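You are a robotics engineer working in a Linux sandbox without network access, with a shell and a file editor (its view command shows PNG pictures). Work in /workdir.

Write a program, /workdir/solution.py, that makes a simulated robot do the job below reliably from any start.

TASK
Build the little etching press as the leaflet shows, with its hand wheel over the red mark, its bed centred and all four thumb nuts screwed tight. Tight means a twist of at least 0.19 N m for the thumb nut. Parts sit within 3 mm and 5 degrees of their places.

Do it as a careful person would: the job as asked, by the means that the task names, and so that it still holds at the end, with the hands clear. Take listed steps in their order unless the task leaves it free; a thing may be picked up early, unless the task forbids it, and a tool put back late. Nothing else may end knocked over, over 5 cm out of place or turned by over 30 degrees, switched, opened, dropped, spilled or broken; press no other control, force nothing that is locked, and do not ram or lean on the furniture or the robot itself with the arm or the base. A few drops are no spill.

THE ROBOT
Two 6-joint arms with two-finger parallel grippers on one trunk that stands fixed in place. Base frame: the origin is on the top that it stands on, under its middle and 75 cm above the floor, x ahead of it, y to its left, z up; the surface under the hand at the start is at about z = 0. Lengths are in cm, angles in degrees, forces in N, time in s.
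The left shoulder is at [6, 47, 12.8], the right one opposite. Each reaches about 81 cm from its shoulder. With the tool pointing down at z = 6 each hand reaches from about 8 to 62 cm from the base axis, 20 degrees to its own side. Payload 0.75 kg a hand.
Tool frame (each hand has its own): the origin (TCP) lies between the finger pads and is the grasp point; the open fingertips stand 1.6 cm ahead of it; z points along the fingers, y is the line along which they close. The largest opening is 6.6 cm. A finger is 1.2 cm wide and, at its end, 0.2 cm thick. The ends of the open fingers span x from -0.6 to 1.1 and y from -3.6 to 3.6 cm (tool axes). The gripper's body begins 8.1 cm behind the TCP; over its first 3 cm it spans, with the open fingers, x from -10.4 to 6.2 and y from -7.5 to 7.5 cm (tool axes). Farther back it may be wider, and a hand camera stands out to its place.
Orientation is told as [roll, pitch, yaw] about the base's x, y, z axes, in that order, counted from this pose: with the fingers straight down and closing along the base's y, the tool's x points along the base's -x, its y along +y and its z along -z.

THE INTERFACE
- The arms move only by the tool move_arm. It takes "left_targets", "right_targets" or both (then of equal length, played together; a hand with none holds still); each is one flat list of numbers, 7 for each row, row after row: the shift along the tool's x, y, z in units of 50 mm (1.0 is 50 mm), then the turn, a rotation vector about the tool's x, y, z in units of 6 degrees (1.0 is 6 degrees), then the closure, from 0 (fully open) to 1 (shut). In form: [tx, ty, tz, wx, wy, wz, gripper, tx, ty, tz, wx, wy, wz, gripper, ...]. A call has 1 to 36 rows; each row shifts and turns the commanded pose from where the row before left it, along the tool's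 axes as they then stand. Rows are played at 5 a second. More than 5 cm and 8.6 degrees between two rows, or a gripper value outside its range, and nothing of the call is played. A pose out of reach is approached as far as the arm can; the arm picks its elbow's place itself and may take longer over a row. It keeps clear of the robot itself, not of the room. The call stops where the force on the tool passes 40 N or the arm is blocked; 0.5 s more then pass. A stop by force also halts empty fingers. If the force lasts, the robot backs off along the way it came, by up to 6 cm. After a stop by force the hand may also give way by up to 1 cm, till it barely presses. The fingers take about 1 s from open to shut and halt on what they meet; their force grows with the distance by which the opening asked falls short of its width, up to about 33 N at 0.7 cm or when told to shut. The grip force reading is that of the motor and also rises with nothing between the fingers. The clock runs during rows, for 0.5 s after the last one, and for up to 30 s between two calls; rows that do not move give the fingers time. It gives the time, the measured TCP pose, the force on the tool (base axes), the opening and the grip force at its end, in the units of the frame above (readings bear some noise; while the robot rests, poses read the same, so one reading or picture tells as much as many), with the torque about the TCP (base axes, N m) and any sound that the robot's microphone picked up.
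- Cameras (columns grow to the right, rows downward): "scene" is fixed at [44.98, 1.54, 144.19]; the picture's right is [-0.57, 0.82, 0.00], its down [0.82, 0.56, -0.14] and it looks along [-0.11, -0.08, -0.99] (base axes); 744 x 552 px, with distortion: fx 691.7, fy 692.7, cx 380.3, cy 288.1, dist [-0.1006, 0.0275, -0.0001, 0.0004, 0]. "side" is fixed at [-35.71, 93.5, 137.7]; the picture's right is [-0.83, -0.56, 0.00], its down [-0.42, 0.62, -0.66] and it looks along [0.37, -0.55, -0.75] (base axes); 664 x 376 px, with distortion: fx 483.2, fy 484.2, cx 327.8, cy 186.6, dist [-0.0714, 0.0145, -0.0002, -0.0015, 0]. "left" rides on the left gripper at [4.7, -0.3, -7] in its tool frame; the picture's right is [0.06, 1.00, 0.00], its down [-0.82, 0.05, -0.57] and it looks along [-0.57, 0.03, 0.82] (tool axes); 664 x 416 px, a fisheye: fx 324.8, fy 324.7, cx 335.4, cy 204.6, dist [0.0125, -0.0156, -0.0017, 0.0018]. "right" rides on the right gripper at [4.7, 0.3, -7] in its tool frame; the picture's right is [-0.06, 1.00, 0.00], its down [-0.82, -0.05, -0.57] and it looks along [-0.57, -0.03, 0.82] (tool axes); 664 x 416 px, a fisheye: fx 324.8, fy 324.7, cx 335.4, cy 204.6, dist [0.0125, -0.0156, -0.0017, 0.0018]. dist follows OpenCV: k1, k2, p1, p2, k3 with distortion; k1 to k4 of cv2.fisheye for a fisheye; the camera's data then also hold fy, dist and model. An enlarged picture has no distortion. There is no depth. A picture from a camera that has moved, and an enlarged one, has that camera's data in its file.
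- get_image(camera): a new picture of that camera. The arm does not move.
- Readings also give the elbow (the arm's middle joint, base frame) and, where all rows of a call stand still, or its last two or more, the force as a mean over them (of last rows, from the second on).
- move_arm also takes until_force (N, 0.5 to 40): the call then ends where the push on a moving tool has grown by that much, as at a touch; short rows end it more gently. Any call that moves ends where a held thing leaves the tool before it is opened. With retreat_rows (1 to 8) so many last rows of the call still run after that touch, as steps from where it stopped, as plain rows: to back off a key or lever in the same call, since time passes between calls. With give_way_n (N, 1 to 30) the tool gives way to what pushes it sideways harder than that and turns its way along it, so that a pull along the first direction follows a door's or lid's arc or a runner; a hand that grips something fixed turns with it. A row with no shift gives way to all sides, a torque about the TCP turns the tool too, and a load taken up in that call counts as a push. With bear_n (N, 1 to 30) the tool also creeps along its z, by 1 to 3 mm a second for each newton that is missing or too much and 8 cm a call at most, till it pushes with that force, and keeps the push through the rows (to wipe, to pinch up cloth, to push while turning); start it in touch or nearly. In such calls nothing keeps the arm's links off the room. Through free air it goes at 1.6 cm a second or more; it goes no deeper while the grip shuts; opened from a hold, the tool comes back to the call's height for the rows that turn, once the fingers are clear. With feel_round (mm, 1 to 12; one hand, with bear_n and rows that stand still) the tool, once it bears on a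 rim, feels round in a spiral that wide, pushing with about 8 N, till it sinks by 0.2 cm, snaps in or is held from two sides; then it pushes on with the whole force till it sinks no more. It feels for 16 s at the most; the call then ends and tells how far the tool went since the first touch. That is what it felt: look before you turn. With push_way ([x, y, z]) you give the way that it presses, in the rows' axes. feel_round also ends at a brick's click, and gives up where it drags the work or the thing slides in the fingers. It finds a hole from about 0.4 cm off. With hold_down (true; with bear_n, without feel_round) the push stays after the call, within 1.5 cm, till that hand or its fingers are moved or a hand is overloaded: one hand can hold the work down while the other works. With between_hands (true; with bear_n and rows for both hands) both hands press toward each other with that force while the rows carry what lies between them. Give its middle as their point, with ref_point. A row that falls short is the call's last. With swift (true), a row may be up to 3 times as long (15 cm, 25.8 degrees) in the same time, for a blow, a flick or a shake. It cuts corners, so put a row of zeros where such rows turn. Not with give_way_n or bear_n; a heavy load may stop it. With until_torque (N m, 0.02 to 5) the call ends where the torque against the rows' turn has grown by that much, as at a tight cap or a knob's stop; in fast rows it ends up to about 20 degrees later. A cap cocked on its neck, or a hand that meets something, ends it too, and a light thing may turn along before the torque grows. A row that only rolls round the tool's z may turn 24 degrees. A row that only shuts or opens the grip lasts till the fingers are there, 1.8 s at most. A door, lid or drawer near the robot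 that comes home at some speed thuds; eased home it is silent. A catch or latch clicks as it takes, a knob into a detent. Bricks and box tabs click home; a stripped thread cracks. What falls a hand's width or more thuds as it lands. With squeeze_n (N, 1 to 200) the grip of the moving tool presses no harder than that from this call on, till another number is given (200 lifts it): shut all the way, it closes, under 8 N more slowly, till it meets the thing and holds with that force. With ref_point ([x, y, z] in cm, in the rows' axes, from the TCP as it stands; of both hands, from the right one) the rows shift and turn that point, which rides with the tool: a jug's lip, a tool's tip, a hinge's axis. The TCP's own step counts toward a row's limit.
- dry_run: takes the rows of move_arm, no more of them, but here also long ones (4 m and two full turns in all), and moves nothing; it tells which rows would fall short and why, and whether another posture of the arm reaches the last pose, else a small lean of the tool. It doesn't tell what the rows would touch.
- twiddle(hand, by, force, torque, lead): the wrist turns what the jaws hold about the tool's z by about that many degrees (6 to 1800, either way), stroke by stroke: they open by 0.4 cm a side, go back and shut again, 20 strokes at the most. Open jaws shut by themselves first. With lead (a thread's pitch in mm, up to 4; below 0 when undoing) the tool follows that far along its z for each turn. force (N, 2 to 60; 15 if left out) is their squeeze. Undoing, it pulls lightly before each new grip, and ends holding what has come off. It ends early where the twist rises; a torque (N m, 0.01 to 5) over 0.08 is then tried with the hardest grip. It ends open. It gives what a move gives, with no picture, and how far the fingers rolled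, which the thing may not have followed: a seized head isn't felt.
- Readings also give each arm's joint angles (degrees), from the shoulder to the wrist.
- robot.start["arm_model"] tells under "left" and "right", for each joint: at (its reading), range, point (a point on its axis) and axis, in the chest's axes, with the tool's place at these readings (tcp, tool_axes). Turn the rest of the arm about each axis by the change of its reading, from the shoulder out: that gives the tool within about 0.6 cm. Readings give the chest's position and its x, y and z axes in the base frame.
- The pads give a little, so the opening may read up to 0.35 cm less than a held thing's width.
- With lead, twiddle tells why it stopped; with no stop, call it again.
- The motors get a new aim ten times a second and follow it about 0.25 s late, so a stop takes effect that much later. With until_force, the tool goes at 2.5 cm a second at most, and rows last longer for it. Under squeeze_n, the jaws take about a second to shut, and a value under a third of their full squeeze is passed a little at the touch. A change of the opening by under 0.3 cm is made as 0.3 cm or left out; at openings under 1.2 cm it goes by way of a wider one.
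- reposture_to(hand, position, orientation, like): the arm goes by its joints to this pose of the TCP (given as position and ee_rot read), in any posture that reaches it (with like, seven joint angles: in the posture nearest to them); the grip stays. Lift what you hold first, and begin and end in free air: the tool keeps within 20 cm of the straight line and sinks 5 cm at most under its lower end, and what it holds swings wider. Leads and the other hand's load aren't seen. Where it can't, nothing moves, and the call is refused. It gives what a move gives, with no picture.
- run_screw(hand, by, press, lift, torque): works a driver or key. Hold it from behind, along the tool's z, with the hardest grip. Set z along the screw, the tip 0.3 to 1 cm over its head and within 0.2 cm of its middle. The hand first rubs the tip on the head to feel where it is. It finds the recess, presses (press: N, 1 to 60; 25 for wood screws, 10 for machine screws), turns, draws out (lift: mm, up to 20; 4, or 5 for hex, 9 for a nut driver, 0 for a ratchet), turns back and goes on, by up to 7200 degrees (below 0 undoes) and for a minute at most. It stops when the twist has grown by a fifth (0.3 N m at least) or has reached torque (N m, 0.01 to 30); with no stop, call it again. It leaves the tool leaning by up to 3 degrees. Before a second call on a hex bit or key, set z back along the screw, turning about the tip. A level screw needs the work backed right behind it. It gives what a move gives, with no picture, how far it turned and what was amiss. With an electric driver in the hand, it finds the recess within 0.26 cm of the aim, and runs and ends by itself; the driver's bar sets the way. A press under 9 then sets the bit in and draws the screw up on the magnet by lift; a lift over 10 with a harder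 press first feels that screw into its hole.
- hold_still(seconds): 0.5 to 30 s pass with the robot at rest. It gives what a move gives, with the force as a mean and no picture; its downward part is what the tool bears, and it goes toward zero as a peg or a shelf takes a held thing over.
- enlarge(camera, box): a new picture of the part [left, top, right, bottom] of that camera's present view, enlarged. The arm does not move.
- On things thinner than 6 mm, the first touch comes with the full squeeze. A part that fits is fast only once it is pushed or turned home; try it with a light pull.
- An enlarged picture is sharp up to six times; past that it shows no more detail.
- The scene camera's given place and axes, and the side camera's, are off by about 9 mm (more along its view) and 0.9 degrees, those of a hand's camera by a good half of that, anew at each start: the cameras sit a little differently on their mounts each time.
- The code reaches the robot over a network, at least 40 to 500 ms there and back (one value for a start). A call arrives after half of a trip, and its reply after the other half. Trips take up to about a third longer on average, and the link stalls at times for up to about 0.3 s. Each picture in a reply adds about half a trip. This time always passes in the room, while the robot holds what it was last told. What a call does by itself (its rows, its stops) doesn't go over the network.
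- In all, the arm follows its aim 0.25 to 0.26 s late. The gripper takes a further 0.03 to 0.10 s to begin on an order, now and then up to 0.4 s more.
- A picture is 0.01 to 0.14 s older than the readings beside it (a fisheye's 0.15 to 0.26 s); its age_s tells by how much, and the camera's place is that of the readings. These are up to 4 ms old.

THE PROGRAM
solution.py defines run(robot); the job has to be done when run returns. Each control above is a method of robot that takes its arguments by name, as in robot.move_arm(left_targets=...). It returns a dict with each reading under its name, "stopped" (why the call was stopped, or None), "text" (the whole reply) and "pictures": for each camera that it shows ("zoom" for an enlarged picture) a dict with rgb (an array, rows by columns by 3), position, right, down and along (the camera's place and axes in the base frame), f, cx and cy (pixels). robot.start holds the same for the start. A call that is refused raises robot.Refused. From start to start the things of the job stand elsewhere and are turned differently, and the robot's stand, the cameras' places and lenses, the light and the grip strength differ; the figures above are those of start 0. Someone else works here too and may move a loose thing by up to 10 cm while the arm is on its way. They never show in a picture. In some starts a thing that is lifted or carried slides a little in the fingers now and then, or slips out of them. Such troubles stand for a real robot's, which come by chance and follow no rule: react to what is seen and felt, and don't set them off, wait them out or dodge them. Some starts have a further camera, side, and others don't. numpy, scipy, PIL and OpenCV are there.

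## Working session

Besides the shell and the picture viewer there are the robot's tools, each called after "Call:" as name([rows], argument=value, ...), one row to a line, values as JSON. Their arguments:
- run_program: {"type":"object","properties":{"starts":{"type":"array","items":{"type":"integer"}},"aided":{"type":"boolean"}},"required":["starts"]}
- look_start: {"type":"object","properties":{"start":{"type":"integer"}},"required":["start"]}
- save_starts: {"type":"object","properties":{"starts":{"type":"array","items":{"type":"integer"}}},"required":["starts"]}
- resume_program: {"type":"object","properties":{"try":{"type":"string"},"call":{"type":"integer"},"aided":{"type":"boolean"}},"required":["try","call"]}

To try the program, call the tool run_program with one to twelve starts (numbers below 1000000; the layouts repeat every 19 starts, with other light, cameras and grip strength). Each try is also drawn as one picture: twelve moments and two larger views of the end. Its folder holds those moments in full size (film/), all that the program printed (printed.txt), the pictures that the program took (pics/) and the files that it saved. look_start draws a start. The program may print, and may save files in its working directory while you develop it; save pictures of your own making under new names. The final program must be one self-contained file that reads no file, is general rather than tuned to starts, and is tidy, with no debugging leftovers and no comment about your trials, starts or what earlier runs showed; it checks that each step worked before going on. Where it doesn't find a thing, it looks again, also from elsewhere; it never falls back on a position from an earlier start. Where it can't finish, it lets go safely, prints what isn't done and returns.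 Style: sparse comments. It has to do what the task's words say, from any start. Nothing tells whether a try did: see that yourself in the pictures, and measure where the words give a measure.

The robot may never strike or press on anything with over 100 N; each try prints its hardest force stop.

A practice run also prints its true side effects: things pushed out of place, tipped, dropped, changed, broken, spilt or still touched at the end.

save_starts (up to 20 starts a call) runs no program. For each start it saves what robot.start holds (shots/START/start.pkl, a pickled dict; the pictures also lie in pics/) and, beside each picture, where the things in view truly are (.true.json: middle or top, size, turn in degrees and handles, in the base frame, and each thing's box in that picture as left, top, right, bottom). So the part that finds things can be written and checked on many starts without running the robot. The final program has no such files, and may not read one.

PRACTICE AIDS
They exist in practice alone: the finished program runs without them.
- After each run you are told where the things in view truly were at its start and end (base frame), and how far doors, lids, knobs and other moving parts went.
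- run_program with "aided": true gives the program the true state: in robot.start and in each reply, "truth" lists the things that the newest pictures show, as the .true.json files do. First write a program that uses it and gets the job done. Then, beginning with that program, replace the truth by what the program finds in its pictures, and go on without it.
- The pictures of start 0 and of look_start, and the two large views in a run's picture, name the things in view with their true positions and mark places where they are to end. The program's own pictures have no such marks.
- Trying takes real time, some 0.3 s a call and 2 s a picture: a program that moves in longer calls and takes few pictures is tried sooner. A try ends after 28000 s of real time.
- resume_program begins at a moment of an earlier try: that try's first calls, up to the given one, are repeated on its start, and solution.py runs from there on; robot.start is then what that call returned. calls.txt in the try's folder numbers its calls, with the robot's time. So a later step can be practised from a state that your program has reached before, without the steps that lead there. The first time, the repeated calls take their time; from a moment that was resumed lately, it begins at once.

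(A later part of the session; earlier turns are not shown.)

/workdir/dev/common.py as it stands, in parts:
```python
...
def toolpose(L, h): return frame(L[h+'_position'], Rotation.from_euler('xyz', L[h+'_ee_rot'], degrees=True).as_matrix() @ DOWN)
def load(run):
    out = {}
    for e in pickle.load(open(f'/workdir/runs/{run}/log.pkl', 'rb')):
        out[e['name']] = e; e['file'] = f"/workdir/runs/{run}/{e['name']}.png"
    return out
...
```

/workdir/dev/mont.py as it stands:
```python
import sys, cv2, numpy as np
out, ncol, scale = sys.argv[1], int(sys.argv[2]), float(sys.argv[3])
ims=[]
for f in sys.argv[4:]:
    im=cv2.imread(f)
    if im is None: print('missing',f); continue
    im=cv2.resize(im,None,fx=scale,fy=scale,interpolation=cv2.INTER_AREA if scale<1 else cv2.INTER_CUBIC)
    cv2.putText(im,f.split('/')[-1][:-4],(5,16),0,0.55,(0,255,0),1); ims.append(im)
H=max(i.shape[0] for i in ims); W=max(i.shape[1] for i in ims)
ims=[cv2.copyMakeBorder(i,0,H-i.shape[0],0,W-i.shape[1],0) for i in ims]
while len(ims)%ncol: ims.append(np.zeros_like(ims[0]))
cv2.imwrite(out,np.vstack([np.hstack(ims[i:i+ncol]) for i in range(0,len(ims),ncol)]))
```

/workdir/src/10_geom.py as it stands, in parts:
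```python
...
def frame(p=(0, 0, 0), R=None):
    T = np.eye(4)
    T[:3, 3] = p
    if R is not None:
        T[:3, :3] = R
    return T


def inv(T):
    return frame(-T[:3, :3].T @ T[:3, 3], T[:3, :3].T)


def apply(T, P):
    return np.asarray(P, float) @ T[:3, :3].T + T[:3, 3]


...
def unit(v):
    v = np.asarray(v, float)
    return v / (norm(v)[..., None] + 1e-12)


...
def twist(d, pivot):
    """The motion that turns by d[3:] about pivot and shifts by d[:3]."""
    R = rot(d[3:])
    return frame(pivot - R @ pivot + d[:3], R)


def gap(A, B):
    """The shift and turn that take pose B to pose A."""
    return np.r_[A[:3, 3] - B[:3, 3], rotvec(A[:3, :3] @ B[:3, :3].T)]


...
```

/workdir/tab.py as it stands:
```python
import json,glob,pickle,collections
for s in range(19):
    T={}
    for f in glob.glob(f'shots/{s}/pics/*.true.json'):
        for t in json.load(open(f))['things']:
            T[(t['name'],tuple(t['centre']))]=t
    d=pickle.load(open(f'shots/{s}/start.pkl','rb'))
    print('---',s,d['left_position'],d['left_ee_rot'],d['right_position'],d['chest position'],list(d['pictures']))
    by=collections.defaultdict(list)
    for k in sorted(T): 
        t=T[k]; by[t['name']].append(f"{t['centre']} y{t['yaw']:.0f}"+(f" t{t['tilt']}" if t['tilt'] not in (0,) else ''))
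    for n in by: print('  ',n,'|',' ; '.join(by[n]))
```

View /workdir/start0/pics/000_scene.png

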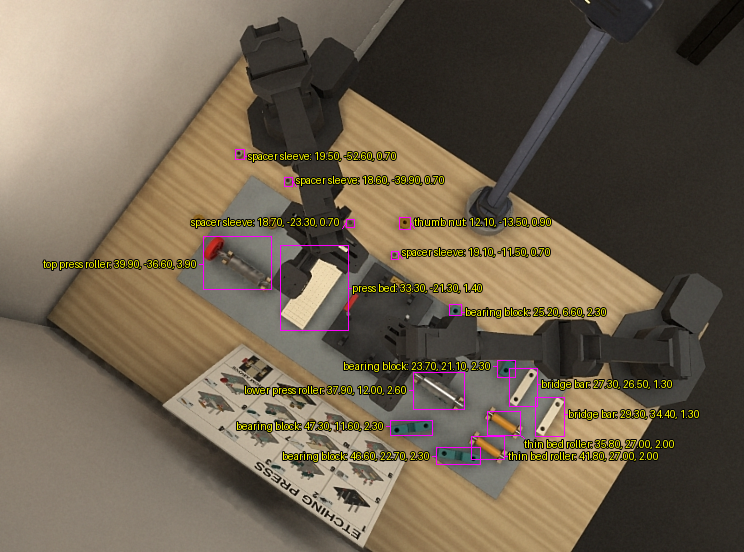

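View /workdir/start0/pics/000_left.png

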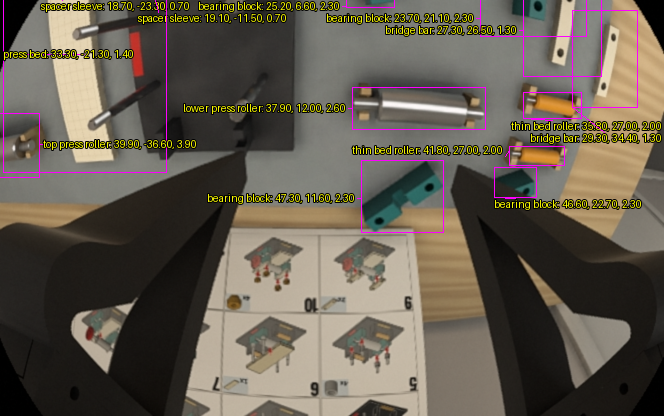

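```bash
cd /workdir; python3 tab.py | head -150; ls runs/006_start17; python3 -c "
import pickle,pprint
s=pickle.load(open('shots/0/start.pkl','rb'))
pprint.pprint(s['arm_model'],width=200,compact=True)
print([k for k in s])
"
```

```text
--- 0 [35.07, 3.39, 22.17] [1.1, 0.7, -0.4] [29.57, -19.37, 29.98] [0.01, -0.01, 12.8] ['scene', 'right', 'left', 'side']
   bearing block | [23.7, 21.1, 2.3] y93 ; [25.2, 6.6, 2.3] y-76 ; [46.6, 22.7, 2.3] y-156 ; [47.3, 11.6, 2.3] y42
   bridge bar | [27.3, 26.5, 1.3] y-90 ; [29.3, 34.4, 1.3] y91
   lower press roller | [37.9, 12.0, 2.6] y-180 t90
   press bed | [33.3, -21.3, 1.4] y-90
   spacer sleeve | [18.6, -39.9, 0.7] y-1 ; [18.7, -23.3, 0.7] y-77 ; [19.1, -11.5, 0.7] y97 ; [19.5, -52.6, 0.7] y31
   thin bed roller | [35.8, 27.0, 2.0] y-180 t90 ; [41.8, 27.0, 2.0] y-180 t90
   thumb nut | [12.1, -13.5, 0.9] y-154
   top press roller | [39.9, -36.6, 3.9] y-180 t90
--- 1 [34.98, 4.33, 22.17] [1.1, 0.8, -0.3] [30.37, -28.72, 29.0] [-0.0, 0.01, 12.79] ['scene', 'right', 'left', 'side']
   bearing block | [18.6, 7.9, 0.9] y-64 t90 ; [19.9, 18.1, 2.1] y102 t8 ; [45.4, 6.0, 2.3] y76 ; [47.7, 21.2, 2.3] y179
   bridge bar | [27.3, 31.5, 1.3] y-90 ; [27.7, 39.2, 0.5] y-9
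   lower press roller | [37.8, 12.0, 2.6] y-180 t90
   press bed | [33.3, -21.3, 1.4] y-90
   spacer sleeve | [18.2, -8.9, 0.7] y162 ; [18.3, -42.3, 0.7] y-27 ; [25.1, -40.6, 1.5] y11 ; [49.0, -39.9, 1.5] y97
   thin bed roller | [35.8, 27.0, 2.0] y-180 t90 ; [41.8, 27.0, 2.0] y-180 t90
   thumb nut | [48.9, -20.5, 1.7] y37
   top press roller | [39.9, -36.6, 3.9] y-180 t90
--- 2 [28.66, 2.34, 22.15] [1.2, 0.7, -0.4] [36.98, -27.85, 26.53] [-0.01, -0.02, 12.79] ['scene', 'right', 'left', 'side']
   bearing block | [22.2, 11.7, 2.3] y76 ; [27.6, 24.4, 2.3] y71 ; [45.3, 14.7, 2.3] y37 ; [51.4, 31.8, 2.0] y139 t10
   bridge bar | [27.1, 35.5, 1.3] y107 ; [27.4, 49.3, 0.5] y-106
   lower press roller | [37.9, 17.0, 2.6] y180 t90
   press bed | [22.9, -14.9, 1.4] y-81
   spacer sleeve | [12.1, -34.5, 0.7] y87 ; [18.1, -24.8, 0.7] y25 ; [18.7, -33.1, 0.7] y66 ; [49.0, -15.4, 1.5] y73
   thin bed roller | [35.8, 32.0, 2.0] y180 t90 ; [41.8, 32.0, 2.0] y180 t90
   thumb nut | [48.6, -32.9, 1.7] y163
   top press roller | [39.9, -31.6, 3.9] y-180 t90
--- 3 [34.83, 4.96, 22.14] [1.1, 0.8, -0.3] [33.64, -24.84, 27.24] [-0.01, 0.01, 12.78] ['scene', 'right', 'left', 'side']
   bearing block | [20.3, 21.1, 2.1] y43 t10 ; [30.7, 24.5, 2.3] y32 ; [47.1, 28.8, 2.3] y-23 ; [48.2, 15.0, 2.3] y-27
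   bridge bar | [27.6, 33.3, 1.3] y77 ; [28.0, 41.9, 1.0] y157 t7
   lower press roller | [37.8, 17.0, 2.6] y-180 t90
   press bed | [36.6, -15.2, 1.4] y-94
   spacer sleeve | [7.0, -32.0, 0.7] y-85 ; [20.7, -32.9, 0.7] y-91 t90 ; [46.5, 1.2, 1.5] y90 ; [47.8, -31.3, 1.5] y-174
   thin bed roller | [35.8, 32.0, 2.0] y-180 t90 ; [41.8, 32.0, 2.0] y-180 t90
   thumb nut | [33.8, -23.2, 1.7] y-120
   top press roller | [39.9, -31.6, 3.9] y-180 t90
--- 4 [28.75, 1.74, 22.23] [1.1, 0.6, -0.5] [27.42, -31.7, 33.97] [0.01, -0.01, 12.82] ['scene', 'right', 'left', 'side']
   bearing block | [18.0, 12.5, 1.5] y169 ; [26.2, 5.2, 2.3] y118 ; [43.8, 7.3, 2.3] y-30 ; [49.4, 20.5, 2.3] y-56
   bridge bar | [27.2, 24.9, 1.3] y-115 ; [29.4, 31.9, 1.3] y83
   lower press roller | [37.9, 12.0, 2.6] y180 t90
   press bed | [20.8, -22.1, 1.3] y98 t4
   spacer sleeve | [18.3, -48.5, 0.7] y55 ; [18.9, -2.4, 0.7] y-168 ; [26.2, -54.5, 0.7] y-40 ; [49.0, -25.2, 1.5] y157
   thin bed roller | [35.8, 27.0, 2.0] y-180 t90 ; [41.8, 27.0, 2.0] y-180 t90
   thumb nut | [19.7, -7.2, 0.9] y180
   top press roller | [39.9, -36.6, 3.9] y-180 t90
--- 5 [28.81, -0.1, 22.38] [0.8, 0.4, -0.5] [31.06, -27.97, 28.43] [0.02, 0.01, 12.81] ['scene', 'right', 'left', 'side']
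   bearing block | [18.5, 3.0, 1.5] y-33 ; [18.7, 15.4, 1.5] y31 ; [47.9, 8.2, 2.3] y-57 ; [48.0, -0.1, 2.3] y35
   bridge bar | [26.8, 35.4, 1.1] y-136 t10 ; [27.3, 26.5, 1.3] y-90
   lower press roller | [37.9, 12.0, 2.6] y180 t90
   press bed | [40.1, -19.8, 1.4] y-97
   spacer sleeve | [18.7, -14.4, 0.7] y71 ; [18.9, -42.4, 0.7] y6 ; [19.1, -30.4, 0.7] y-51 ; [25.4, -42.0, 1.5] y99
   thin bed roller | [35.8, 27.0, 2.0] y180 t90 ; [41.8, 27.0, 2.0] y180 t90
   thumb nut | [48.8, -29.4, 1.7] y-82
   top press roller | [39.9, -36.6, 3.9] y-180 t90
--- 6 [28.64, 2.62, 22.18] [1.1, 0.6, -0.5] [33.76, -37.81, 24.61] [-0.0, -0.01, 12.79] ['scene', 'right', 'left', 'side']
   bearing block | [22.0, 25.1, 2.3] y-91 ; [27.3, 15.0, 2.3] y-27 ; [46.8, 4.2, 2.3] y-4 ; [47.4, 14.1, 2.3] y-30
   bridge bar | [28.7, 33.3, 1.3] y103 ; [34.9, 46.8, 0.5] y95
   lower press roller | [37.9, 17.0, 2.6] y180 t90
   press bed | [33.3, -16.3, 1.4] y-90
   spacer sleeve | [5.7, -35.6, 0.7] y-35 ; [24.5, -42.1, 1.5] y69 ; [27.2, -21.6, 1.5] y164 ; [45.3, -28.6, 1.5] y-125
   thin bed roller | [35.8, 32.0, 2.0] y180 t90 ; [41.8, 32.0, 2.0] y180 t90
   thumb nut | [18.7, -27.9, 0.9] y106
   top press roller | [39.9, -31.6, 3.9] y-180 t90
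--- 7 [34.72, 5.76, 22.19] [1.1, 0.8, -0.4] [38.26, -29.08, 26.23] [0.01, 0.0, 12.82] ['scene', 'right', 'left', 'side']
   bearing block | [18.1, 4.8, 1.5] y165 ; [18.2, 25.7, 1.5] y-18 ; [40.6, 42.3, 1.5] y-83 ; [50.7, 27.8, 2.1] y41 t11
   bridge bar | [27.3, 31.5, 1.3] y-90 ; [27.3, 36.5, 1.3] y-90
   lower press roller | [37.9, 17.0, 2.6] y180 t90
   press bed | [33.3, -16.3, 1.4] y-90
   spacer sleeve | [17.2, -33.5, 0.7] y94 ; [18.7, -39.7, 0.7] y57 ; [46.7, -18.1, 1.5] y-37 ; [48.3, -38.0, 1.5] y-165
   thin bed roller | [35.8, 32.0, 2.0] y180 t90 ; [41.8, 32.0, 2.0] y180 t90
   thumb nut | [30.3, -23.7, 1.7] y-90
   top press roller | [39.9, -31.6, 3.9] y-180 t90
--- 8 [39.59, 46.88, 28.56] [0.1, 1.2, 0.1] [35.42, -47.04, 29.37] [-0.0, 0.0, 12.81] ['scene', 'right', 'left', 'side']
   bearing block | [25.6, 15.5, 2.3] y-88 ; [27.3, 6.5, 2.3] y-90 ; [27.3, 11.5, 2.3] y-90 ; [45.6, 16.3, 2.3] y174
   bridge bar | [27.0, 27.0, 1.3] y-105 ; [35.0, 37.2, 0.5] y90
   lower press roller | [37.9, 12.0, 2.6] y-180 t90
   press bed | [40.8, -19.9, 1.4] y-97
   spacer sleeve | [18.2, -50.0, 0.7] y-130 ; [18.6, -15.9, 0.7] y171 ; [18.6, -8.5, 0.7] y-165 ; [24.3, -46.3, 1.5] y-138
   thin bed roller | [35.8, 27.0, 2.0] y-180 t90 ; [41.8, 27.0, 2.0] y-180 t90
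   thumb nut | [47.3, -10.0, 1.7] y160
   top press roller | [39.9, -36.6, 3.9] y-180 t90
--- 9 [28.73, 0.76, 22.16] [1.2, 0.7, -0.5] [30.26, -28.99, 32.8] [0.01, -0.01, 12.8] ['scene', 'right', 'left', 'side']
   bearing block | [18.2, 8.6, 1.5] y-179 ; [18.2, 21.7, 1.5] y-152 ; [27.3, 11.5, 2.3] y-90 ; [46.8, 24.7, 2.3] y160
   bridge bar | [27.0, 30.9, 1.3] y153 ; [35.1, 47.6, 0.5] y-44
   lower press roller | [37.9, 17.0, 2.6] y180 t90
   press bed | [26.8, -15.5, 1.4] y-79
   spacer sleeve | [17.8, -41.9, 0.7] y-102 ; [18.5, -33.6, 0.7] y-9 ; [18.8, -23.3, 0.7] y-36 ; [47.8, -22.9, 1.5] y-67
   thin bed roller | [35.8, 32.0, 2.0] y180 t90 ; [41.8, 32.0, 2.0] y180 t90
   thumb nut | [46.0, -17.4, 1.7] y29
   top press roller | [39.9, -31.6, 3.9] y-180 t90
--- 10 [28.8, 2.66, 26.6] [1.1, 0.6, -0.3] [27.47, -22.37, 32.72] [0.01, -0.0, 12.79] ['scene', 'right', 'left', 'side']
   bearing block | [18.0, 22.1, 1.5] y32 ; [29.3, 15.7, 2.3] y112 ; [45.0, 17.6, 2.3] y-31 ; [46.6, -2.3, 2.3] y12
   bridge bar | [27.3, 31.5, 1.3] y-90 ; [31.6, 49.1, 0.5] y69
   lower press roller | [37.8, 17.0, 2.6] y-180 t90
   press bed | [29.6, -17.1, 1.4] y-93
   spacer sleeve | [7.3, -33.9, 0.7] y118 ; [11.4, -32.7, 0.7] y-92 ; [18.2, -5.8, 0.7] y109 ; [43.3, -16.8, 1.5] y-58
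   thin bed roller | [35.8, 32.0, 2.0] y-180 t90 ; [41.8, 32.0, 2.0] y-180 t90
   thumb nut | [43.9, -45.4, 0.9] y99
   top press roller | [39.9, -31.6, 3.9] y-180 t90
--- 11 [28.77, 0.94, 22.16] [1.2, 0.6, -0.4] [32.26, -36.54, 30.24] [0.0, 0.0, 12.8] ['scene', 'right', 'left', 'side']
   bearing block | [24.1, 16.4, 2.3] y54 ; [47.5, 32.4, 2.3] y39 ; [47.7, 16.1, 2.3] y-118 ; [49.5, 5.8, 2.3] y6
   bridge bar | [27.3, 26.5, 1.3] y-90 ; [28.5, 36.7, 0.5] y98
   lower press roller | [37.9, 12.0, 2.6] y-180 t90
   press bed | [22.5, -28.8, 1.4] y-10
   spacer sleeve | [18.3, -46.6, 0.7] y-49 ; [23.3, -49.2, 0.7] y148 ; [28.6, 3.5, 1.5] y68 ; [47.8, -21.1, 1.5] y176
   thin bed roller | [35.8, 27.0, 2.0] y-180 t90 ; [41.8, 27.0, 2.0] y-180 t90
   thumb nut | [49.6, -30.8, 1.7] y66
   top press roller | [39.9, -36.6, 3.9] y-180 t90
--- 12 [28.73, 2.05, 22.2] [1.2, 0.6, -0.4] [36.78, -32.51, 27.81] [-0.01, 0.0, 12.81] ['scene', 'right', 'left', 'side']
   bearing block | [18.0, 23.0, 1.9] y66 t6 ; [27.1, 16.2, 2.3] y171 ; [46.4, 20.2, 2.3] y-45 ; [47.3, 30.9, 2.3] y-157
   bridge bar | [27.8, 40.2, 1.2] y6 t9 ; [29.0, 28.6, 1.3] y106
   lower press roller | [37.9, 17.0, 2.6] y-180 t90
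   press bed | [33.3, -16.3, 1.4] y-90
   spacer sleeve | [18.0, -35.6, 0.7] y-10 ; [25.4, -40.2, 1.5] y111 ; [29.6, -28.2, 1.5] y176 ; [31.8, -24.6, 1.5] y162
   thin bed roller | [35.8, 32.0, 2.0] y-180 t90 ; [41.8, 32.0, 2.0] y-180 t90
   thumb nut | [48.2, -12.2, 1.7] y159
   top press roller | [39.9, -31.6, 3.9] y-180 t90
--- 13 [28.75, 0.6, 22.14] [1.2, 0.6, -0.5] [32.23, -31.2, 25.59] [0.02, 0.01, 12.78] ['scene', 'right', 'left', 'side']
   bearing block | [13.7, 14.5, 1.5] y-16 ; [17.8, 24.1, 2.3] y-86 ; [23.1, 17.2, 2.3] y-61 ; [42.3, 39.0, 2.3] y35
   bridge bar | [22.3, 31.5, 1.3] y-90 ; [27.6, 41.0, 1.1] y50 t10
   lower press roller | [32.9, 17.0, 2.6] y-180 t90
   press bed | [25.5, -15.1, 1.4] y100
   spacer sleeve | [13.5, -37.0, 0.7] y-175 ; [13.8, -22.4, 0.7] y166 ; [17.8, -45.2, 0.7] y-72 ; [35.4, -45.4, 0.7] y2
   thin bed roller | [30.8, 32.0, 2.0] y-180 t90 ; [36.8, 32.0, 2.0] y-180 t90
   thumb nut | [41.5, -16.7, 1.7] y-48
   top press roller | [34.9, -31.6, 3.9] y-180 t90
--- 14 [39.62, 46.91, 28.07] [0.1, 1.1, -0.2] [29.3, -36.41, 28.65] [0.01, -0.02, 12.79] ['scene', 'right', 'left', 'side']
   bearing block | [18.6, 16.6, 1.5] y4 ; [27.3, 11.5, 2.3] y-90 ; [27.3, 16.5, 2.3] y-90 ; [47.4, 8.1, 2.3] y-9
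   bridge bar | [27.3, 26.5, 1.3] y-90 ; [29.3, 36.8, 1.0] y144 t7
   lower press roller | [37.8, 12.0, 2.6] y-180 t90
   press bed | [36.4, -22.0, 1.4] y-103
   spacer sleeve | [18.2, -18.5, 0.7] y-14 ; [18.9, -43.6, 0.7] y103 ; [20.2, -30.5, 0.7] y47 ; [25.4, -47.0, 1.5] y-126
   thin bed roller | [35.8, 27.0, 2.0] y-180 t90 ; [41.8, 27.0, 2.0] y-180 t90
   thumb nut | [45.9, -39.1, 1.7] y-160
   top press roller | [39.9, -36.6, 3.9] y-180 t90
--- 15 [34.67, 6.16, 22.18] [1.1, 0.8, -0.4] [28.31, -21.22, 29.38] [0.01, 0.01, 12.79] ['scene', 'right', 'left', 'side']
   bearing block | [13.8, 6.3, 1.5] y-9 ; [22.3, 21.5, 2.3] y-90 ; [40.9, 27.9, 2.3] y-12 ; [42.3, 15.7, 2.3] y-94
   bridge bar | [22.3, 29.3, 1.3] y179 ; [26.8, 40.9, 1.1] y-167 t8
   lower press roller | [32.8, 17.0, 2.6] y-180 t90
   press bed | [28.3, -16.3, 1.4] y-90
   spacer sleeve | [13.8, -34.6, 0.7] y135 ; [19.9, -49.7, 0.7] y52 ; [40.4, -8.2, 1.5] y-177 ; [41.8, -30.8, 1.5] y93
   thin bed roller | [30.8, 32.0, 2.0] y-180 t90 ; [36.8, 32.0, 2.0] y-180 t90
   thumb nut | [42.7, -35.0, 1.7] y-49
   top press roller | [34.9, -31.6, 3.9] y-180 t90
--- 16 [39.56, 46.88, 24.68] [0.1, 1.1, 0.0] [38.14, -46.74, 25.38] [-0.01, -0.02, 12.82] ['scene', 'right', 'left', 'side']
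   bearing block | [25.2, 14.7, 2.3] y-51 ; [27.3, 21.5, 2.3] y-90 ; [33.0, 12.1, 2.3] y-9 ; [45.6, 20.2, 2.3] y-172
   bridge bar | [27.3, 26.5, 1.3] y-90 ; [35.2, 44.3, 0.5] y4
   lower press roller | [37.9, 12.0, 2.6] y-180 t90
   press bed | [33.3, -21.3, 1.4] y-90
   spacer sleeve | [17.9, -40.0, 0.7] y146 ; [18.1, -19.5, 0.7] y-59 ; [20.9, -51.7, 0.7] y-104 ; [45.9, -10.1, 1.5] y-48
bar0.png
bar0z.png
bar1.png
bar1z.png
bed0.png
bed0z.png
blk0.png
blk0z.png
blk1.png
blk1z.png
blk2.png
blk2z.png
blk3.png
blk3z.png
calls.txt
f0.35.png
f0.35z.png
f0.7.png
f0.7z.png
f0.png
f0z.png
f1.png
f1z.png
film
film.png
frk0.png
frk0z.png
frk1.png
frk1z.png
g0.png
g0z.png
g1.png
g1z.png
g2z.png
g3z.png
log.pkl
low0.png
low0z.png
low1.png
low1z.png
nut0.png
nut0z.png
nut1.png
nut1z.png
pics
printed.txt
slv0.png
slv0z.png
slv1.png
slv1z.png
solution.py
thin0.png
thin0z.png
thin1.png
thin1z.png
tip0.png
tip0z.png
top0.png
top0z.png
top1.png
top1z.png
{'left': {'at': [56.31, 46.36, 0.0, 18.08, 0.06, 116.9, 55.89],
          'axis': [[0.0, 0.0, -1.0], [0.8321, 0.5547, 0.0], [0.0, 0.0, 0.0], [0.8321, 0.5547, 0.0], [-0.5004, 0.7506, -0.4316], [0.8323, 0.5543, -0.001], [0.0137, -0.0188, 0.9997]],
          'point': [[6.0, 47.0, -4.8], [6.0, 47.0, 0.0], [6.0, 47.0, 0.0], [20.32, 25.52, 16.4], [30.33, 10.51, 25.03], [35.33, 3.0, 29.35], [35.19, 3.2, 18.88]],
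          'range': [[-175.0, 175.0], [-104.0, 70.0], [0.0, 0.0], [2.0, 178.0], [-175.0, 175.0], [-105.0, 126.0], [-175.0, 175.0]],
          'slides': [False, False, False, False, False, False, False],
          'tcp': [35.07, 3.37, 9.38],
          'tool_axes': [[-0.9999, 0.007, 0.013], [0.0072, 0.9998, 0.0187], [-0.0129, 0.0188, -0.9997]]},
 'right': {'at': [49.41, 3.19, 0.0, 72.29, 0.19, 105.5, 49.03],
           'axis': [[0.0, 0.0, 1.0], [-0.7594, 0.6506, 0.0], [0.0, 0.0, 0.0], [-0.7594, 0.6506, 0.0], [0.6298, 0.7351, 0.2508], [-0.7599, 0.65, 0.0032], [-0.0135, -0.0109, -0.9998]],
           'point': [[6.0, -47.0, -4.8], [6.0, -47.0, 0.0], [6.0, -47.0, 0.0], [10.95, -41.22, 29.63], [23.55, -26.52, 34.64], [29.85, -19.16, 37.15], [29.71, -19.28, 26.68]],
           'range': [[-175.0, 175.0], [-104.0, 70.0], [0.0, 0.0], [2.0, 178.0], [-175.0, 175.0], [-105.0, 126.0], [-175.0, 175.0]],
           'slides': [False, False, False, False, False, False, False],
           'tcp': [29.59, -19.38, 17.18],
           'tool_axes': [[-0.9999, -0.0067, 0.0128], [-0.0068, 0.9999, -0.0108], [-0.0127, -0.0109, -0.9999]]}}
['stopped', 'text', 'clock', 'left_position', 'left_ee_rot', 'left_wrist_force', 'left_ft_torque', 'left_grip_width', 'left_gripper_force', 'left_joint angles', 'left_elbow', 'right_position', 'right_ee_rot', 'right_wrist_force', 'right_ft_torque', 'right_grip_width', 'right_gripper_force', 'right_joint angles', 'right_elbow', 'chest position', 'chest axes', 'pictures', 'arm_model']
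```

```bash
cd /workdir; R=runs/006_start17; python3 dev/mont.py pics/m.png 3 0.8 $R/f0.png $R/f0.7.png $R/f1.png $R/f0z.png $R/f0.7z.png $R/f1z.png; python3 dev/mont.py pics/m2.png 3 0.7 $R/g0z.png $R/g1z.png $R/g2z.png $R/g3z.png $R/tip0z.png $R/g1.png
```

```text
(no output)
```

View /workdir/pics/m.png

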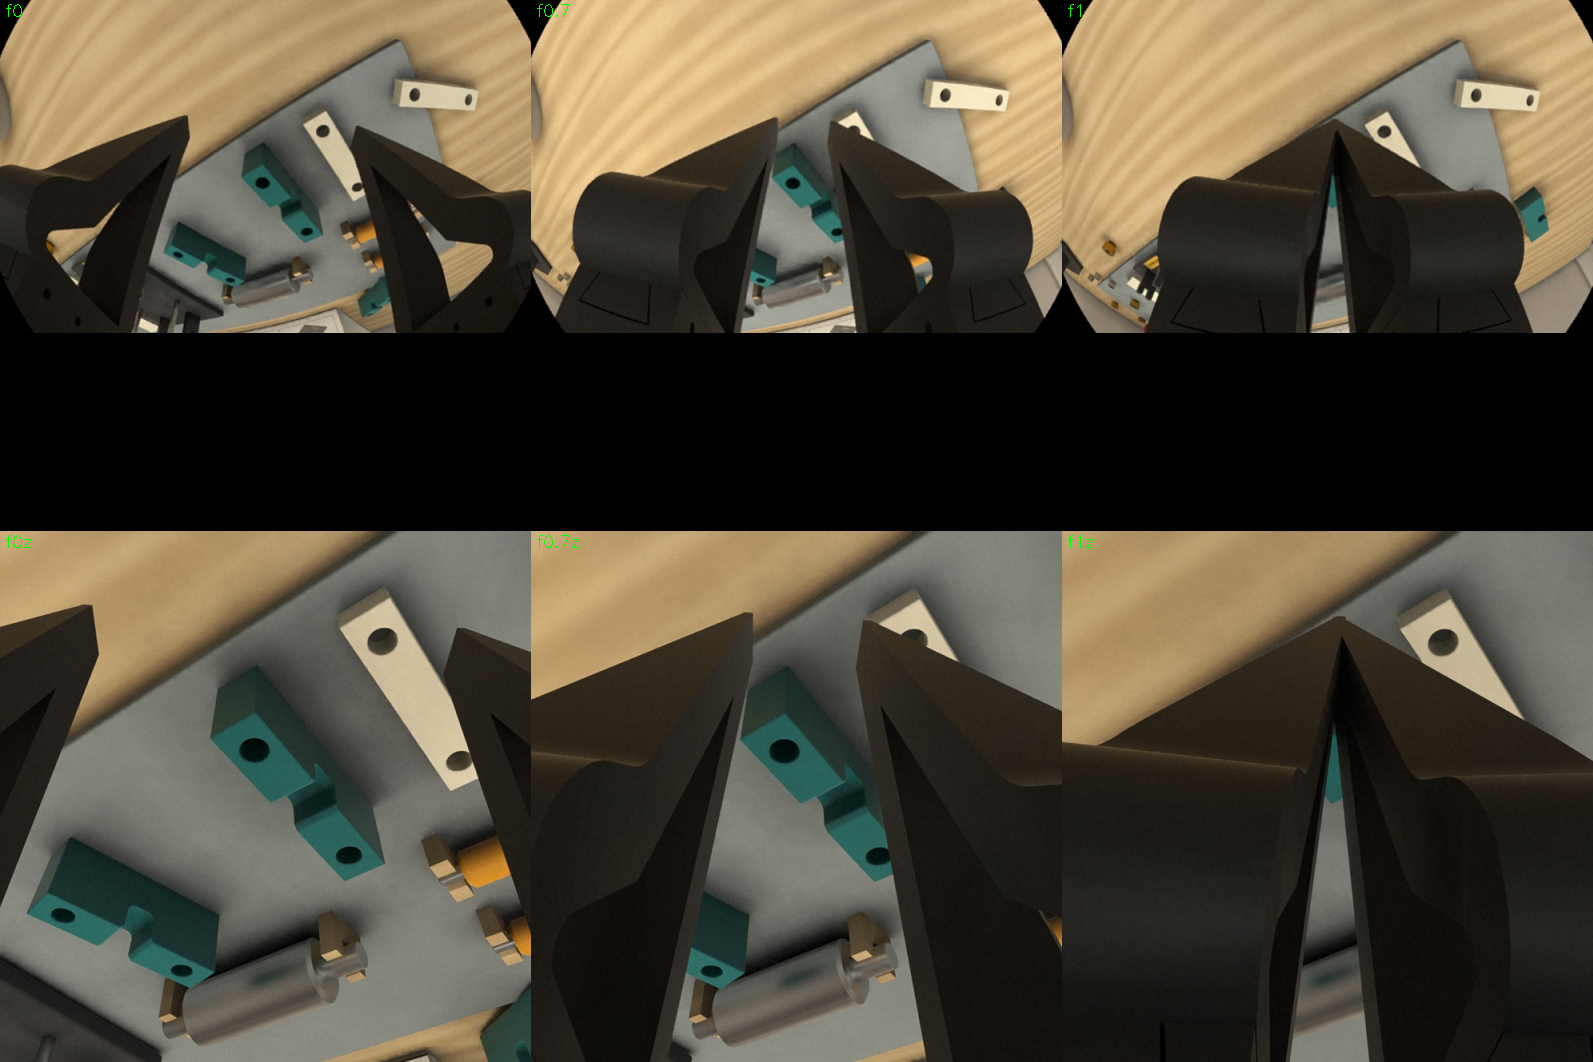

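View /workdir/pics/m2.png

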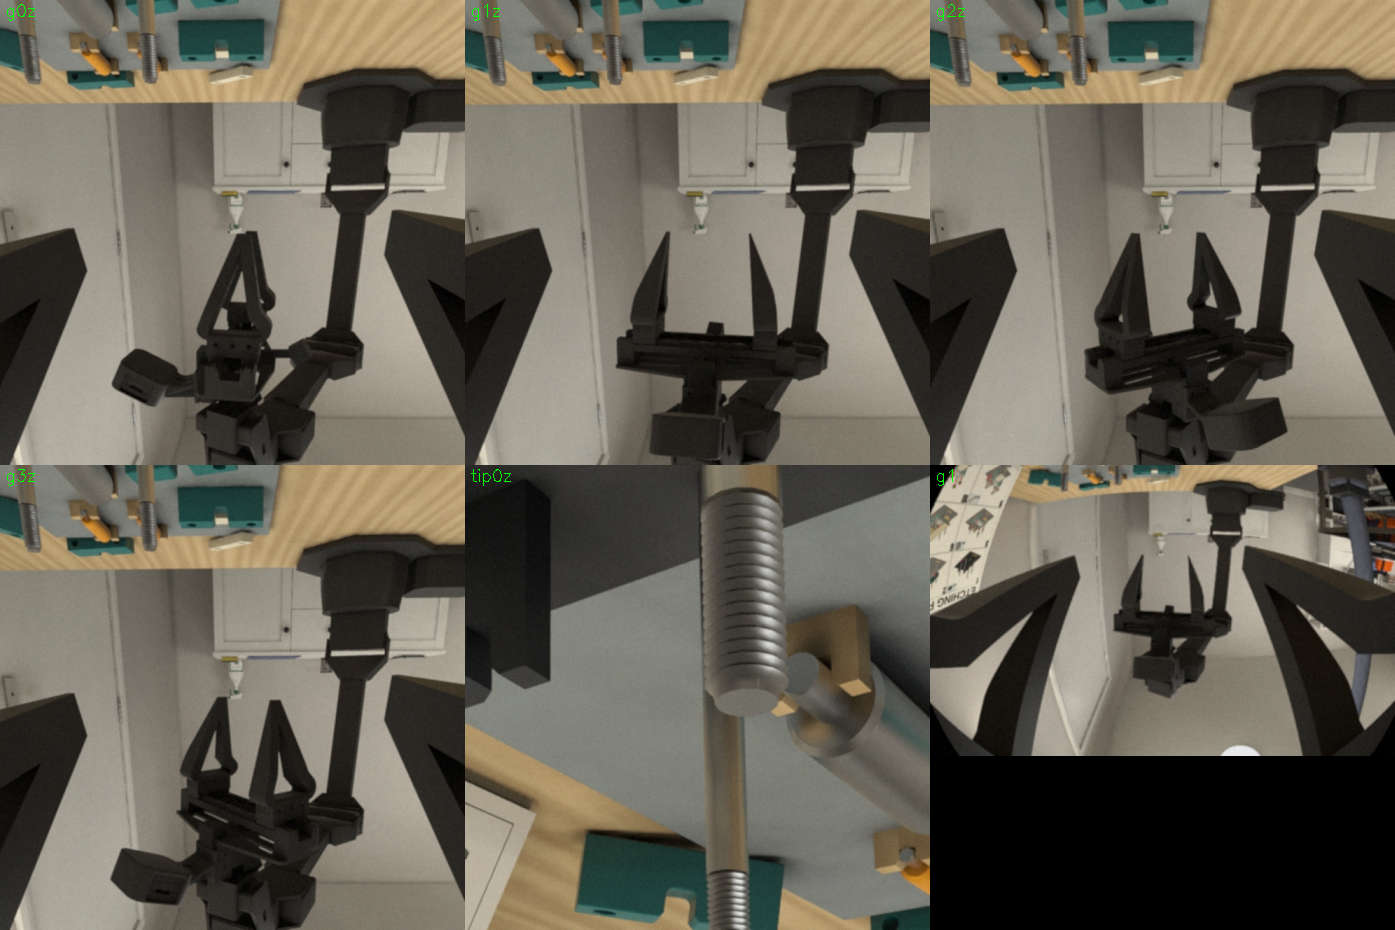

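```bash
cd /workdir; cat > dev/cal2.py <<'EOF'
exec(open('/workdir/dev/common.py').read())
D = pickle.load(open('dev/cal1.pkl','rb'))
K=[0,1,3,4,5,6]
class Kin:
    def __init__(s, start, h):
        m = start['arm_model'][h]; c = np.array(start['chest position'])
        s.at = np.array(m['at'])[K]; s.pt = np.array(m['point'])[K] + c; s.ax = unit(np.array(m['axis'])[K])
        s.T = frame(np.array(m['tcp']) + c, Rotation.from_matrix(np.array(m['tool_axes']).T).as_matrix())
    def fk(s, q):
        T=np.eye(4); P=[];A=[]
        for i in range(6):
            P.append(apply(T,s.pt[i])); A.append(T[:3,:3]@s.ax[i])
            T=T@twist(np.r_[0,0,0,s.ax[i]*(q[i]-s.at[i])], s.pt[i])
        return T@s.T, np.array(P), np.array(A)
for (run,h),rec in D.items():
    S=int(run.split('start')[1]); st=pickle.load(open(f'shots/{S}/start.pkl','rb')); H={'l':'left','r':'right'}[h]
    k=Kin(st,H)
    rec=[r for r in rec if r['score']>0.5]
    qs=[np.array(r['L'][H+'_joint angles'])[K] for r in rec]
    e=np.array([gap(toolpose(r['L'],H),k.fk(q)[0]) for r,q in zip(rec,qs)])
    C=np.array([inv(toolpose(r['L'],H))@r['read'] for r in rec])
    print(run,h,len(rec),'fk err mean',e.mean(0),'sd',e.std(0),'cam',C[:,:3,3].mean(0),C[:,:3,3].std(0))
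    def torques(q):
        T,P,A=k.fk(q)
        # masses: upper arm, forearm, hand
        c=[(P[1]+P[2])/2,(P[2]+P[4])/2,P[4]+(T[:3,3]-P[4])*0.45]
        out=np.zeros((3,6))
        for m,(cc,first) in enumerate(zip(c,(2,3,6))):
            for j in range(first): out[m,j]=A[j]@np.cross(cc-P[j],-Z)/30
        return out
    for name in ('off','off+flex','off+flex2','+base','+gain','+cyc'):
        def model(x,q,r):
            dq=x[:6].copy(); t=torques(q); tt=np.array([.8,.7,1.0])@t
            if name!='off': dq[1:5]+=x[15:19]*tt[1:5]
            if name=='off+flex2': dq[1]+=x[19]*t[0,1]
            if name in('+gain',): dq+=x[19:25]*(q-np.mean(qs,0))/60
            if name in('+cyc',): dq+=x[19:25]*np.sin(np.radians(q))+x[25:31]*np.cos(np.radians(q))
            T0=k.fk(q)[0]; T=k.fk(q+dq)[0]@inv(T0)@r['read']
            T=T@twist(x[6:12],np.zeros(3))
            b=np.r_[x[12:14],0,0,0,x[14]]
            if name=='+base': b[2:5]=x[19:22]
            return twist(b,np.array([33.3,-4,1.8]))@T
        sig=np.r_[[3]*6,[.5]*3,[.7]*3,.2,.2,.3,[2]*4,[1]*12]
        def res(x):
            out=[]
            for r,q in zip(rec,qs):
                g=gap(r['true'],model(x,q,r)); out.append(g/np.array([.05,.05,.05,.12,.12,.12]))
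            return np.r_[np.ravel(out),x/sig]
        s=least_squares(res,np.zeros(31),loss='soft_l1',f_scale=2)
        g=np.array([gap(r['true'],model(s.x,q,r)) for r,q in zip(rec,qs)])
        print(f'  {name:10s} rms',np.sqrt((g**2).mean(0)).round(3),'off',s.x[:6],'cam',s.x[6:12],'b',s.x[12:15],'fl',s.x[15:19],s.x[19:25] if name[0]=='+' else s.x[19])
EOF
time python3 dev/cal2.py
```

```text
005_start8 l 32 fk err mean [-0.    0.01 -0.01  0.01 -0.    0.01] sd [0.03 0.02 0.04 0.06 0.05 0.05] cam [ 4.71 -0.3  -7.03] [0.02 0.01 0.01]
  off        rms [0.02 0.02 0.03 0.09 0.05 0.06] off [ 0.83  0.36 -0.09 -3.04 -1.07 -1.58] cam [-0.44 -0.57 -0.01 -0.38 -0.27 -0.  ] b [ 0.   -0.04  0.03] fl [0. 0. 0. 0.] 0.0
  off+flex   rms [0.02 0.02 0.03 0.09 0.05 0.05] off [ 0.83  0.38  0.44 -3.05 -1.07 -1.59] cam [-0.44 -0.57  0.01 -0.44 -0.28 -0.01] b [ 0.01 -0.05  0.03] fl [-0.02 -0.36  0.73  0.49] 0.0
  off+flex2  rms [0.02 0.02 0.03 0.09 0.05 0.05] off [ 0.83  0.46  0.37 -3.05 -1.06 -1.59] cam [-0.44 -0.57  0.01 -0.44 -0.28 -0.01] b [ 0.01 -0.05  0.03] fl [-0.07 -0.3   0.72  0.45] 0.20380020937190851
  +base      rms [0.02 0.02 0.02 0.08 0.05 0.04] off [ 0.75  0.26  0.12 -2.92 -0.87 -1.62] cam [-0.43 -0.45 -0.12 -0.35 -0.33 -0.04] b [ 0.05 -0.09 -0.02] fl [-0.   -0.23  0.01 -0.14] [-0.3   0.06 -0.16  0.    0.    0.  ]
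  +gain      rms [0.02 0.02 0.03 0.08 0.05 0.04] off [ 0.82  0.75  0.73 -3.04 -1.17 -1.58] cam [-0.44 -0.52 -0.04 -0.4  -0.27 -0.  ] b [-0.01 -0.01  0.03] fl [-0.12 -0.59  0.34  0.45] [-0.06  0.17  0.11  0.07  0.11  0.09]
  +cyc       rms [0.02 0.02 0.03 0.08 0.05 0.04] off [ 0.82  0.74  0.76 -3.17 -0.93 -1.53] cam [-0.44 -0.52 -0.04 -0.4  -0.27 -0.  ] b [-0.01 -0.01  0.03] fl [-0.08 -0.63  0.34  0.34] [-0.03  0.06  0.09  0.04 -0.22  0.08]
005_start8 r 32 fk err mean [-0.    0.   -0.02 -0.03  0.    0.01] sd [0.02 0.02 0.02 0.05 0.04 0.05] cam [ 4.72  0.34 -6.93] [0.03 0.02 0.02]
  off        rms [0.02 0.04 0.03 0.09 0.05 0.05] off [ 0.04 -0.04  0.42 -0.4  -1.42 -0.86] cam [-0.01 -0.15 -0.71 -0.69 -0.03 -0.02] b [0.17 0.14 0.12] fl [0. 0. 0. 0.] 0.0
  off+flex   rms [0.02 0.04 0.03 0.09 0.05 0.05] off [ 0.04  0.11 -0.15 -0.39 -1.41 -0.86] cam [ 0.   -0.14 -0.72 -0.69 -0.04 -0.03] b [0.15 0.11 0.13] fl [-0.04  0.37 -0.1  -0.41] 0.0
  off+flex2  rms [0.02 0.04 0.03 0.09 0.05 0.05] off [ 0.04  0.17 -0.19 -0.39 -1.41 -0.86] cam [ 0.   -0.14 -0.72 -0.69 -0.04 -0.03] b [0.15 0.11 0.12] fl [-0.08  0.4  -0.11 -0.42] 0.17247634422860933
  +base      rms [0.02 0.04 0.02 0.1  0.05 0.04] off [-0.    0.01  0.27 -0.33 -1.3  -0.87] cam [-0.01 -0.06 -0.81 -0.65 -0.01 -0.03] b [0.18 0.12 0.15] fl [-0.05  0.02 -0.57 -0.51] [-0.24 -0.09 -0.05  0.    0.    0.  ]
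  +gain      rms [0.02 0.03 0.03 0.09 0.05 0.06] off [ 0.03  0.06 -0.01 -0.39 -1.53 -0.85] cam [-0.   -0.1  -0.76 -0.67 -0.04 -0.05] b [0.11 0.05 0.13] fl [ 0.05  0.21 -0.    0.55] [-0.13 -0.17  0.15  0.12  0.41  0.01]
  +cyc       rms [0.02 0.03 0.03 0.09 0.05 0.05] off [ 0.32 -0.05 -0.29 -0.57 -1.41 -0.89] cam [-0.   -0.11 -0.75 -0.67 -0.05 -0.05] b [0.11 0.05 0.13] fl [-0.01  0.39  0.02  0.42] [-0.33 -0.    0.02  0.1  -0.01  0.01]
005_start6 l 32 fk err mean [-0.01  0.01  0.01  0.01  0.01 -0.01] sd [0.03 0.02 0.03 0.06 0.04 0.05] cam [ 4.72 -0.25 -7.03] [0.02 0.02 0.02]
  off        rms [0.03 0.03 0.04 0.07 0.05 0.06] off [-0.22  0.38  0.09 -0.9   0.24  0.53] cam [-0.01 -0.35 -0.02  0.26 -0.22 -0.2 ] b [ 0.19 -0.06 -0.31] fl [0. 0. 0. 0.] 0.0
  off+flex   rms [0.03 0.03 0.04 0.07 0.05 0.06] off [-0.22  0.39  0.66 -0.89  0.2   0.54] cam [-0.01 -0.35 -0.01  0.25 -0.22 -0.19] b [ 0.19 -0.06 -0.31] fl [-0.01 -0.4   0.1   0.87] 0.0
  off+flex2  rms [0.03 0.03 0.04 0.07 0.05 0.06] off [-0.22  0.42  0.63 -0.89  0.2   0.54] cam [-0.01 -0.35 -0.01  0.25 -0.22 -0.2 ] b [ 0.19 -0.06 -0.31] fl [-0.03 -0.38  0.1   0.86] 0.08099530851492245
  +base      rms [0.02 0.03 0.02 0.06 0.05 0.05] off [-0.34  0.24  0.01 -0.66  0.41  0.51] cam [-0.02 -0.25 -0.11  0.35 -0.28 -0.24] b [ 0.28 -0.11 -0.42] fl [ 0.02  0.02 -0.34  0.14] [-0.2   0.06 -0.31  0.    0.    0.  ]
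  +gain      rms [0.03 0.03 0.04 0.08 0.05 0.05] off [-0.22  0.68  0.98 -0.91  0.19  0.54] cam [-0.01 -0.35  0.    0.26 -0.22 -0.19] b [ 0.17 -0.03 -0.31] fl [-0.11 -0.7   0.79  1.56] [0.03 0.33 0.22 0.28 0.24 0.05]
  +cyc       rms [0.03 0.03 0.04 0.07 0.05 0.05] off [-0.26  0.55  0.89 -1.08  0.25  0.48] cam [-0.01 -0.34  0.    0.27 -0.22 -0.18] b [ 0.17 -0.03 -0.31] fl [-0.01 -0.51  0.78  1.38] [ 0.06  0.12 -0.13  0.29 -0.02  0.08]
005_start6 r 32 fk err mean [-0.01  0.01  0.01  0.    0.    0.01] sd [0.03 0.02 0.03 0.05 0.04 0.06] cam [ 4.78  0.21 -6.91] [0.04 0.03 0.02]
  off        rms [0.03 0.02 0.03 0.06 0.06 0.05] off [ 0.39  0.34 -0.33  0.39 -2.85 -1.05] cam [ 0.53  0.16 -0.95  0.4  -0.15 -0.34] b [-0.35 -0.11 -0.38] fl [0. 0. 0. 0.] 0.0
  off+flex   rms [0.03 0.02 0.03 0.06 0.06 0.05] off [ 0.4   0.41  0.75  0.38 -2.87 -1.05] cam [ 0.53  0.17 -0.95  0.38 -0.13 -0.32] b [-0.33 -0.1  -0.38] fl [-0.04 -0.74  0.48  0.25] 0.0
  off+flex2  rms [0.03 0.02 0.03 0.06 0.06 0.05] off [ 0.4   0.51  0.66  0.37 -2.86 -1.05] cam [ 0.53  0.17 -0.95  0.38 -0.13 -0.32] b [-0.33 -0.1  -0.38] fl [-0.11 -0.68  0.48  0.23] 0.2762787582128347
  +base      rms [0.03 0.02 0.02 0.05 0.06 0.05] off [ 0.35  0.45  0.27  0.49 -2.81 -1.08] cam [ 0.54  0.2  -0.97  0.43 -0.13 -0.31] b [-0.25 -0.05 -0.35] fl [-0.   -0.38  0.71  0.05] [ 0.12  0.14 -0.24  0.    0.    0.  ]
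  +gain      rms [0.03 0.02 0.02 0.06 0.06 0.05] off [ 0.4   0.85  0.71  0.38 -2.78 -1.06] cam [ 0.53  0.14 -0.9   0.38 -0.13 -0.32] b [-0.34 -0.1  -0.39] fl [-0.22 -0.79  0.13  0.98] [ 0.09  0.55  0.23 -0.11  0.23 -0.01]
  +cyc       rms [0.03 0.02 0.02 0.06 0.06 0.05] off [ 0.43  0.46  1.03  0.11 -2.69 -1.09] cam [ 0.53  0.14 -0.9   0.37 -0.13 -0.32] b [-0.35 -0.11 -0.39] fl [-0.21 -0.72  0.14  0.74] [ 0.01  0.59 -0.36 -0.18 -0.04  0.  ]
005_start14 l 32 fk err mean [-0.01  0.02 -0.    0.02  0.01 -0.  ] sd [0.03 0.02 0.03 0.05 0.03 0.05] cam [ 4.71 -0.32 -7.04] [0.03 0.02 0.02]
  off        rms [0.04 0.02 0.03 0.05 0.07 0.07] off [-0.78  0.18  0.12 -0.15  1.59  0.09] cam [-0.26 -0.7   0.79 -0.05  0.05  0.07] b [ 0.48 -0.17 -0.69] fl [0. 0. 0. 0.] 0.0
  off+flex   rms [0.04 0.02 0.03 0.05 0.07 0.07] off [-0.79  0.32  0.75 -0.15  1.56  0.1 ] cam [-0.27 -0.69  0.78 -0.05  0.05  0.07] b [ 0.48 -0.16 -0.7 ] fl [-0.05 -0.44 -0.04  0.11] 0.0
  off+flex2  rms [0.04 0.02 0.03 0.05 0.07 0.07] off [-0.79  0.39  0.68 -0.15  1.56  0.1 ] cam [-0.27 -0.69  0.78 -0.05  0.05  0.07] b [ 0.48 -0.16 -0.7 ] fl [-0.09 -0.39 -0.04  0.08] 0.17926143238264328
  +base      rms [0.04 0.02 0.02 0.04 0.06 0.06] off [-0.79  0.23  0.77 -0.09  1.75  0.08] cam [-0.26 -0.57  0.66  0.03  0.01  0.06] b [ 0.56 -0.21 -0.67] fl [-0.03 -0.51 -0.47 -0.23] [-0.2  -0.08 -0.14  0.    0.    0.  ]
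  +gain      rms [0.04 0.02 0.03 0.04 0.06 0.07] off [-0.82  0.81  0.6  -0.15  1.4   0.09] cam [-0.26 -0.62  0.72 -0.02  0.06  0.08] b [ 0.42 -0.12 -0.72] fl [-0.17 -0.39  0.26  1.21] [-0.12  0.27  0.17  0.22  0.38  0.06]
  +cyc       rms [0.04 0.02 0.03 0.03 0.06 0.07] off [-0.5   0.56  0.57 -0.33  1.72  0.19] cam [-0.26 -0.63  0.73 -0.03  0.06  0.07] b [ 0.43 -0.12 -0.72] fl [-0.14 -0.29  0.25  0.86] [-0.34  0.25 -0.02  0.17 -0.25  0.04]
005_start14 r 32 fk err mean [-0.02  0.02  0.01  0.01 -0.01  0.01] sd [0.02 0.02 0.03 0.06 0.05 0.04] cam [ 4.71  0.36 -6.9 ] [0.04 0.04 0.02]
  off        rms [0.03 0.03 0.04 0.08 0.06 0.04] off [-0.67  0.06 -0.47  2.12 -1.15 -0.05] cam [-0.32  0.11 -0.6   0.1   0.16  0.12] b [-0.05 -0.12  0.04] fl [0. 0. 0. 0.] 0.0
  off+flex   rms [0.02 0.03 0.04 0.08 0.07 0.04] off [-0.67  0.11 -0.77  2.12 -1.12 -0.05] cam [-0.32  0.12 -0.59  0.08  0.17  0.12] b [-0.05 -0.13  0.04] fl [-0.02  0.21  0.39 -0.2 ] 0.0
  off+flex2  rms [0.02 0.03 0.04 0.08 0.07 0.04] off [-0.67  0.13 -0.79  2.12 -1.12 -0.05] cam [-0.32  0.12 -0.59  0.08  0.17  0.12] b [-0.05 -0.13  0.04] fl [-0.03  0.22  0.39 -0.2 ] 0.06768070623752113
  +base      rms [0.02 0.03 0.02 0.07 0.05 0.04] off [-0.53  0.08 -0.08  1.9  -1.01 -0.08] cam [-0.34  0.19 -0.64  0.11  0.08  0.1 ] b [-0.06 -0.01 -0.09] fl [ 0.03 -0.31  0.56  0.46] [-0.01  0.34  0.12  0.    0.    0.  ]
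  +gain      rms [0.02 0.03 0.04 0.07 0.06 0.04] off [-0.66 -0.28 -0.24  2.13 -1.22 -0.05] cam [-0.32  0.14 -0.6   0.09  0.16  0.11] b [-0.06 -0.13  0.03] fl [ 0.16 -0.13  0.1   0.71] [ 0.06 -0.31  0.1   0.02  0.27  0.08]
  +cyc       rms [0.02 0.03 0.04 0.07 0.06 0.04] off [-0.24 -0.89  0.    1.76 -1.12  0.04] cam [-0.32  0.12 -0.59  0.08  0.14  0.11] b [-0.05 -0.12  0.04] fl [ 0.16 -0.11  0.07  0.68] [-0.35 -0.22 -0.28 -0.07 -0.01  0.03]
real	6m55.286s
user	6m55.317s
sys	0m0.064s
```

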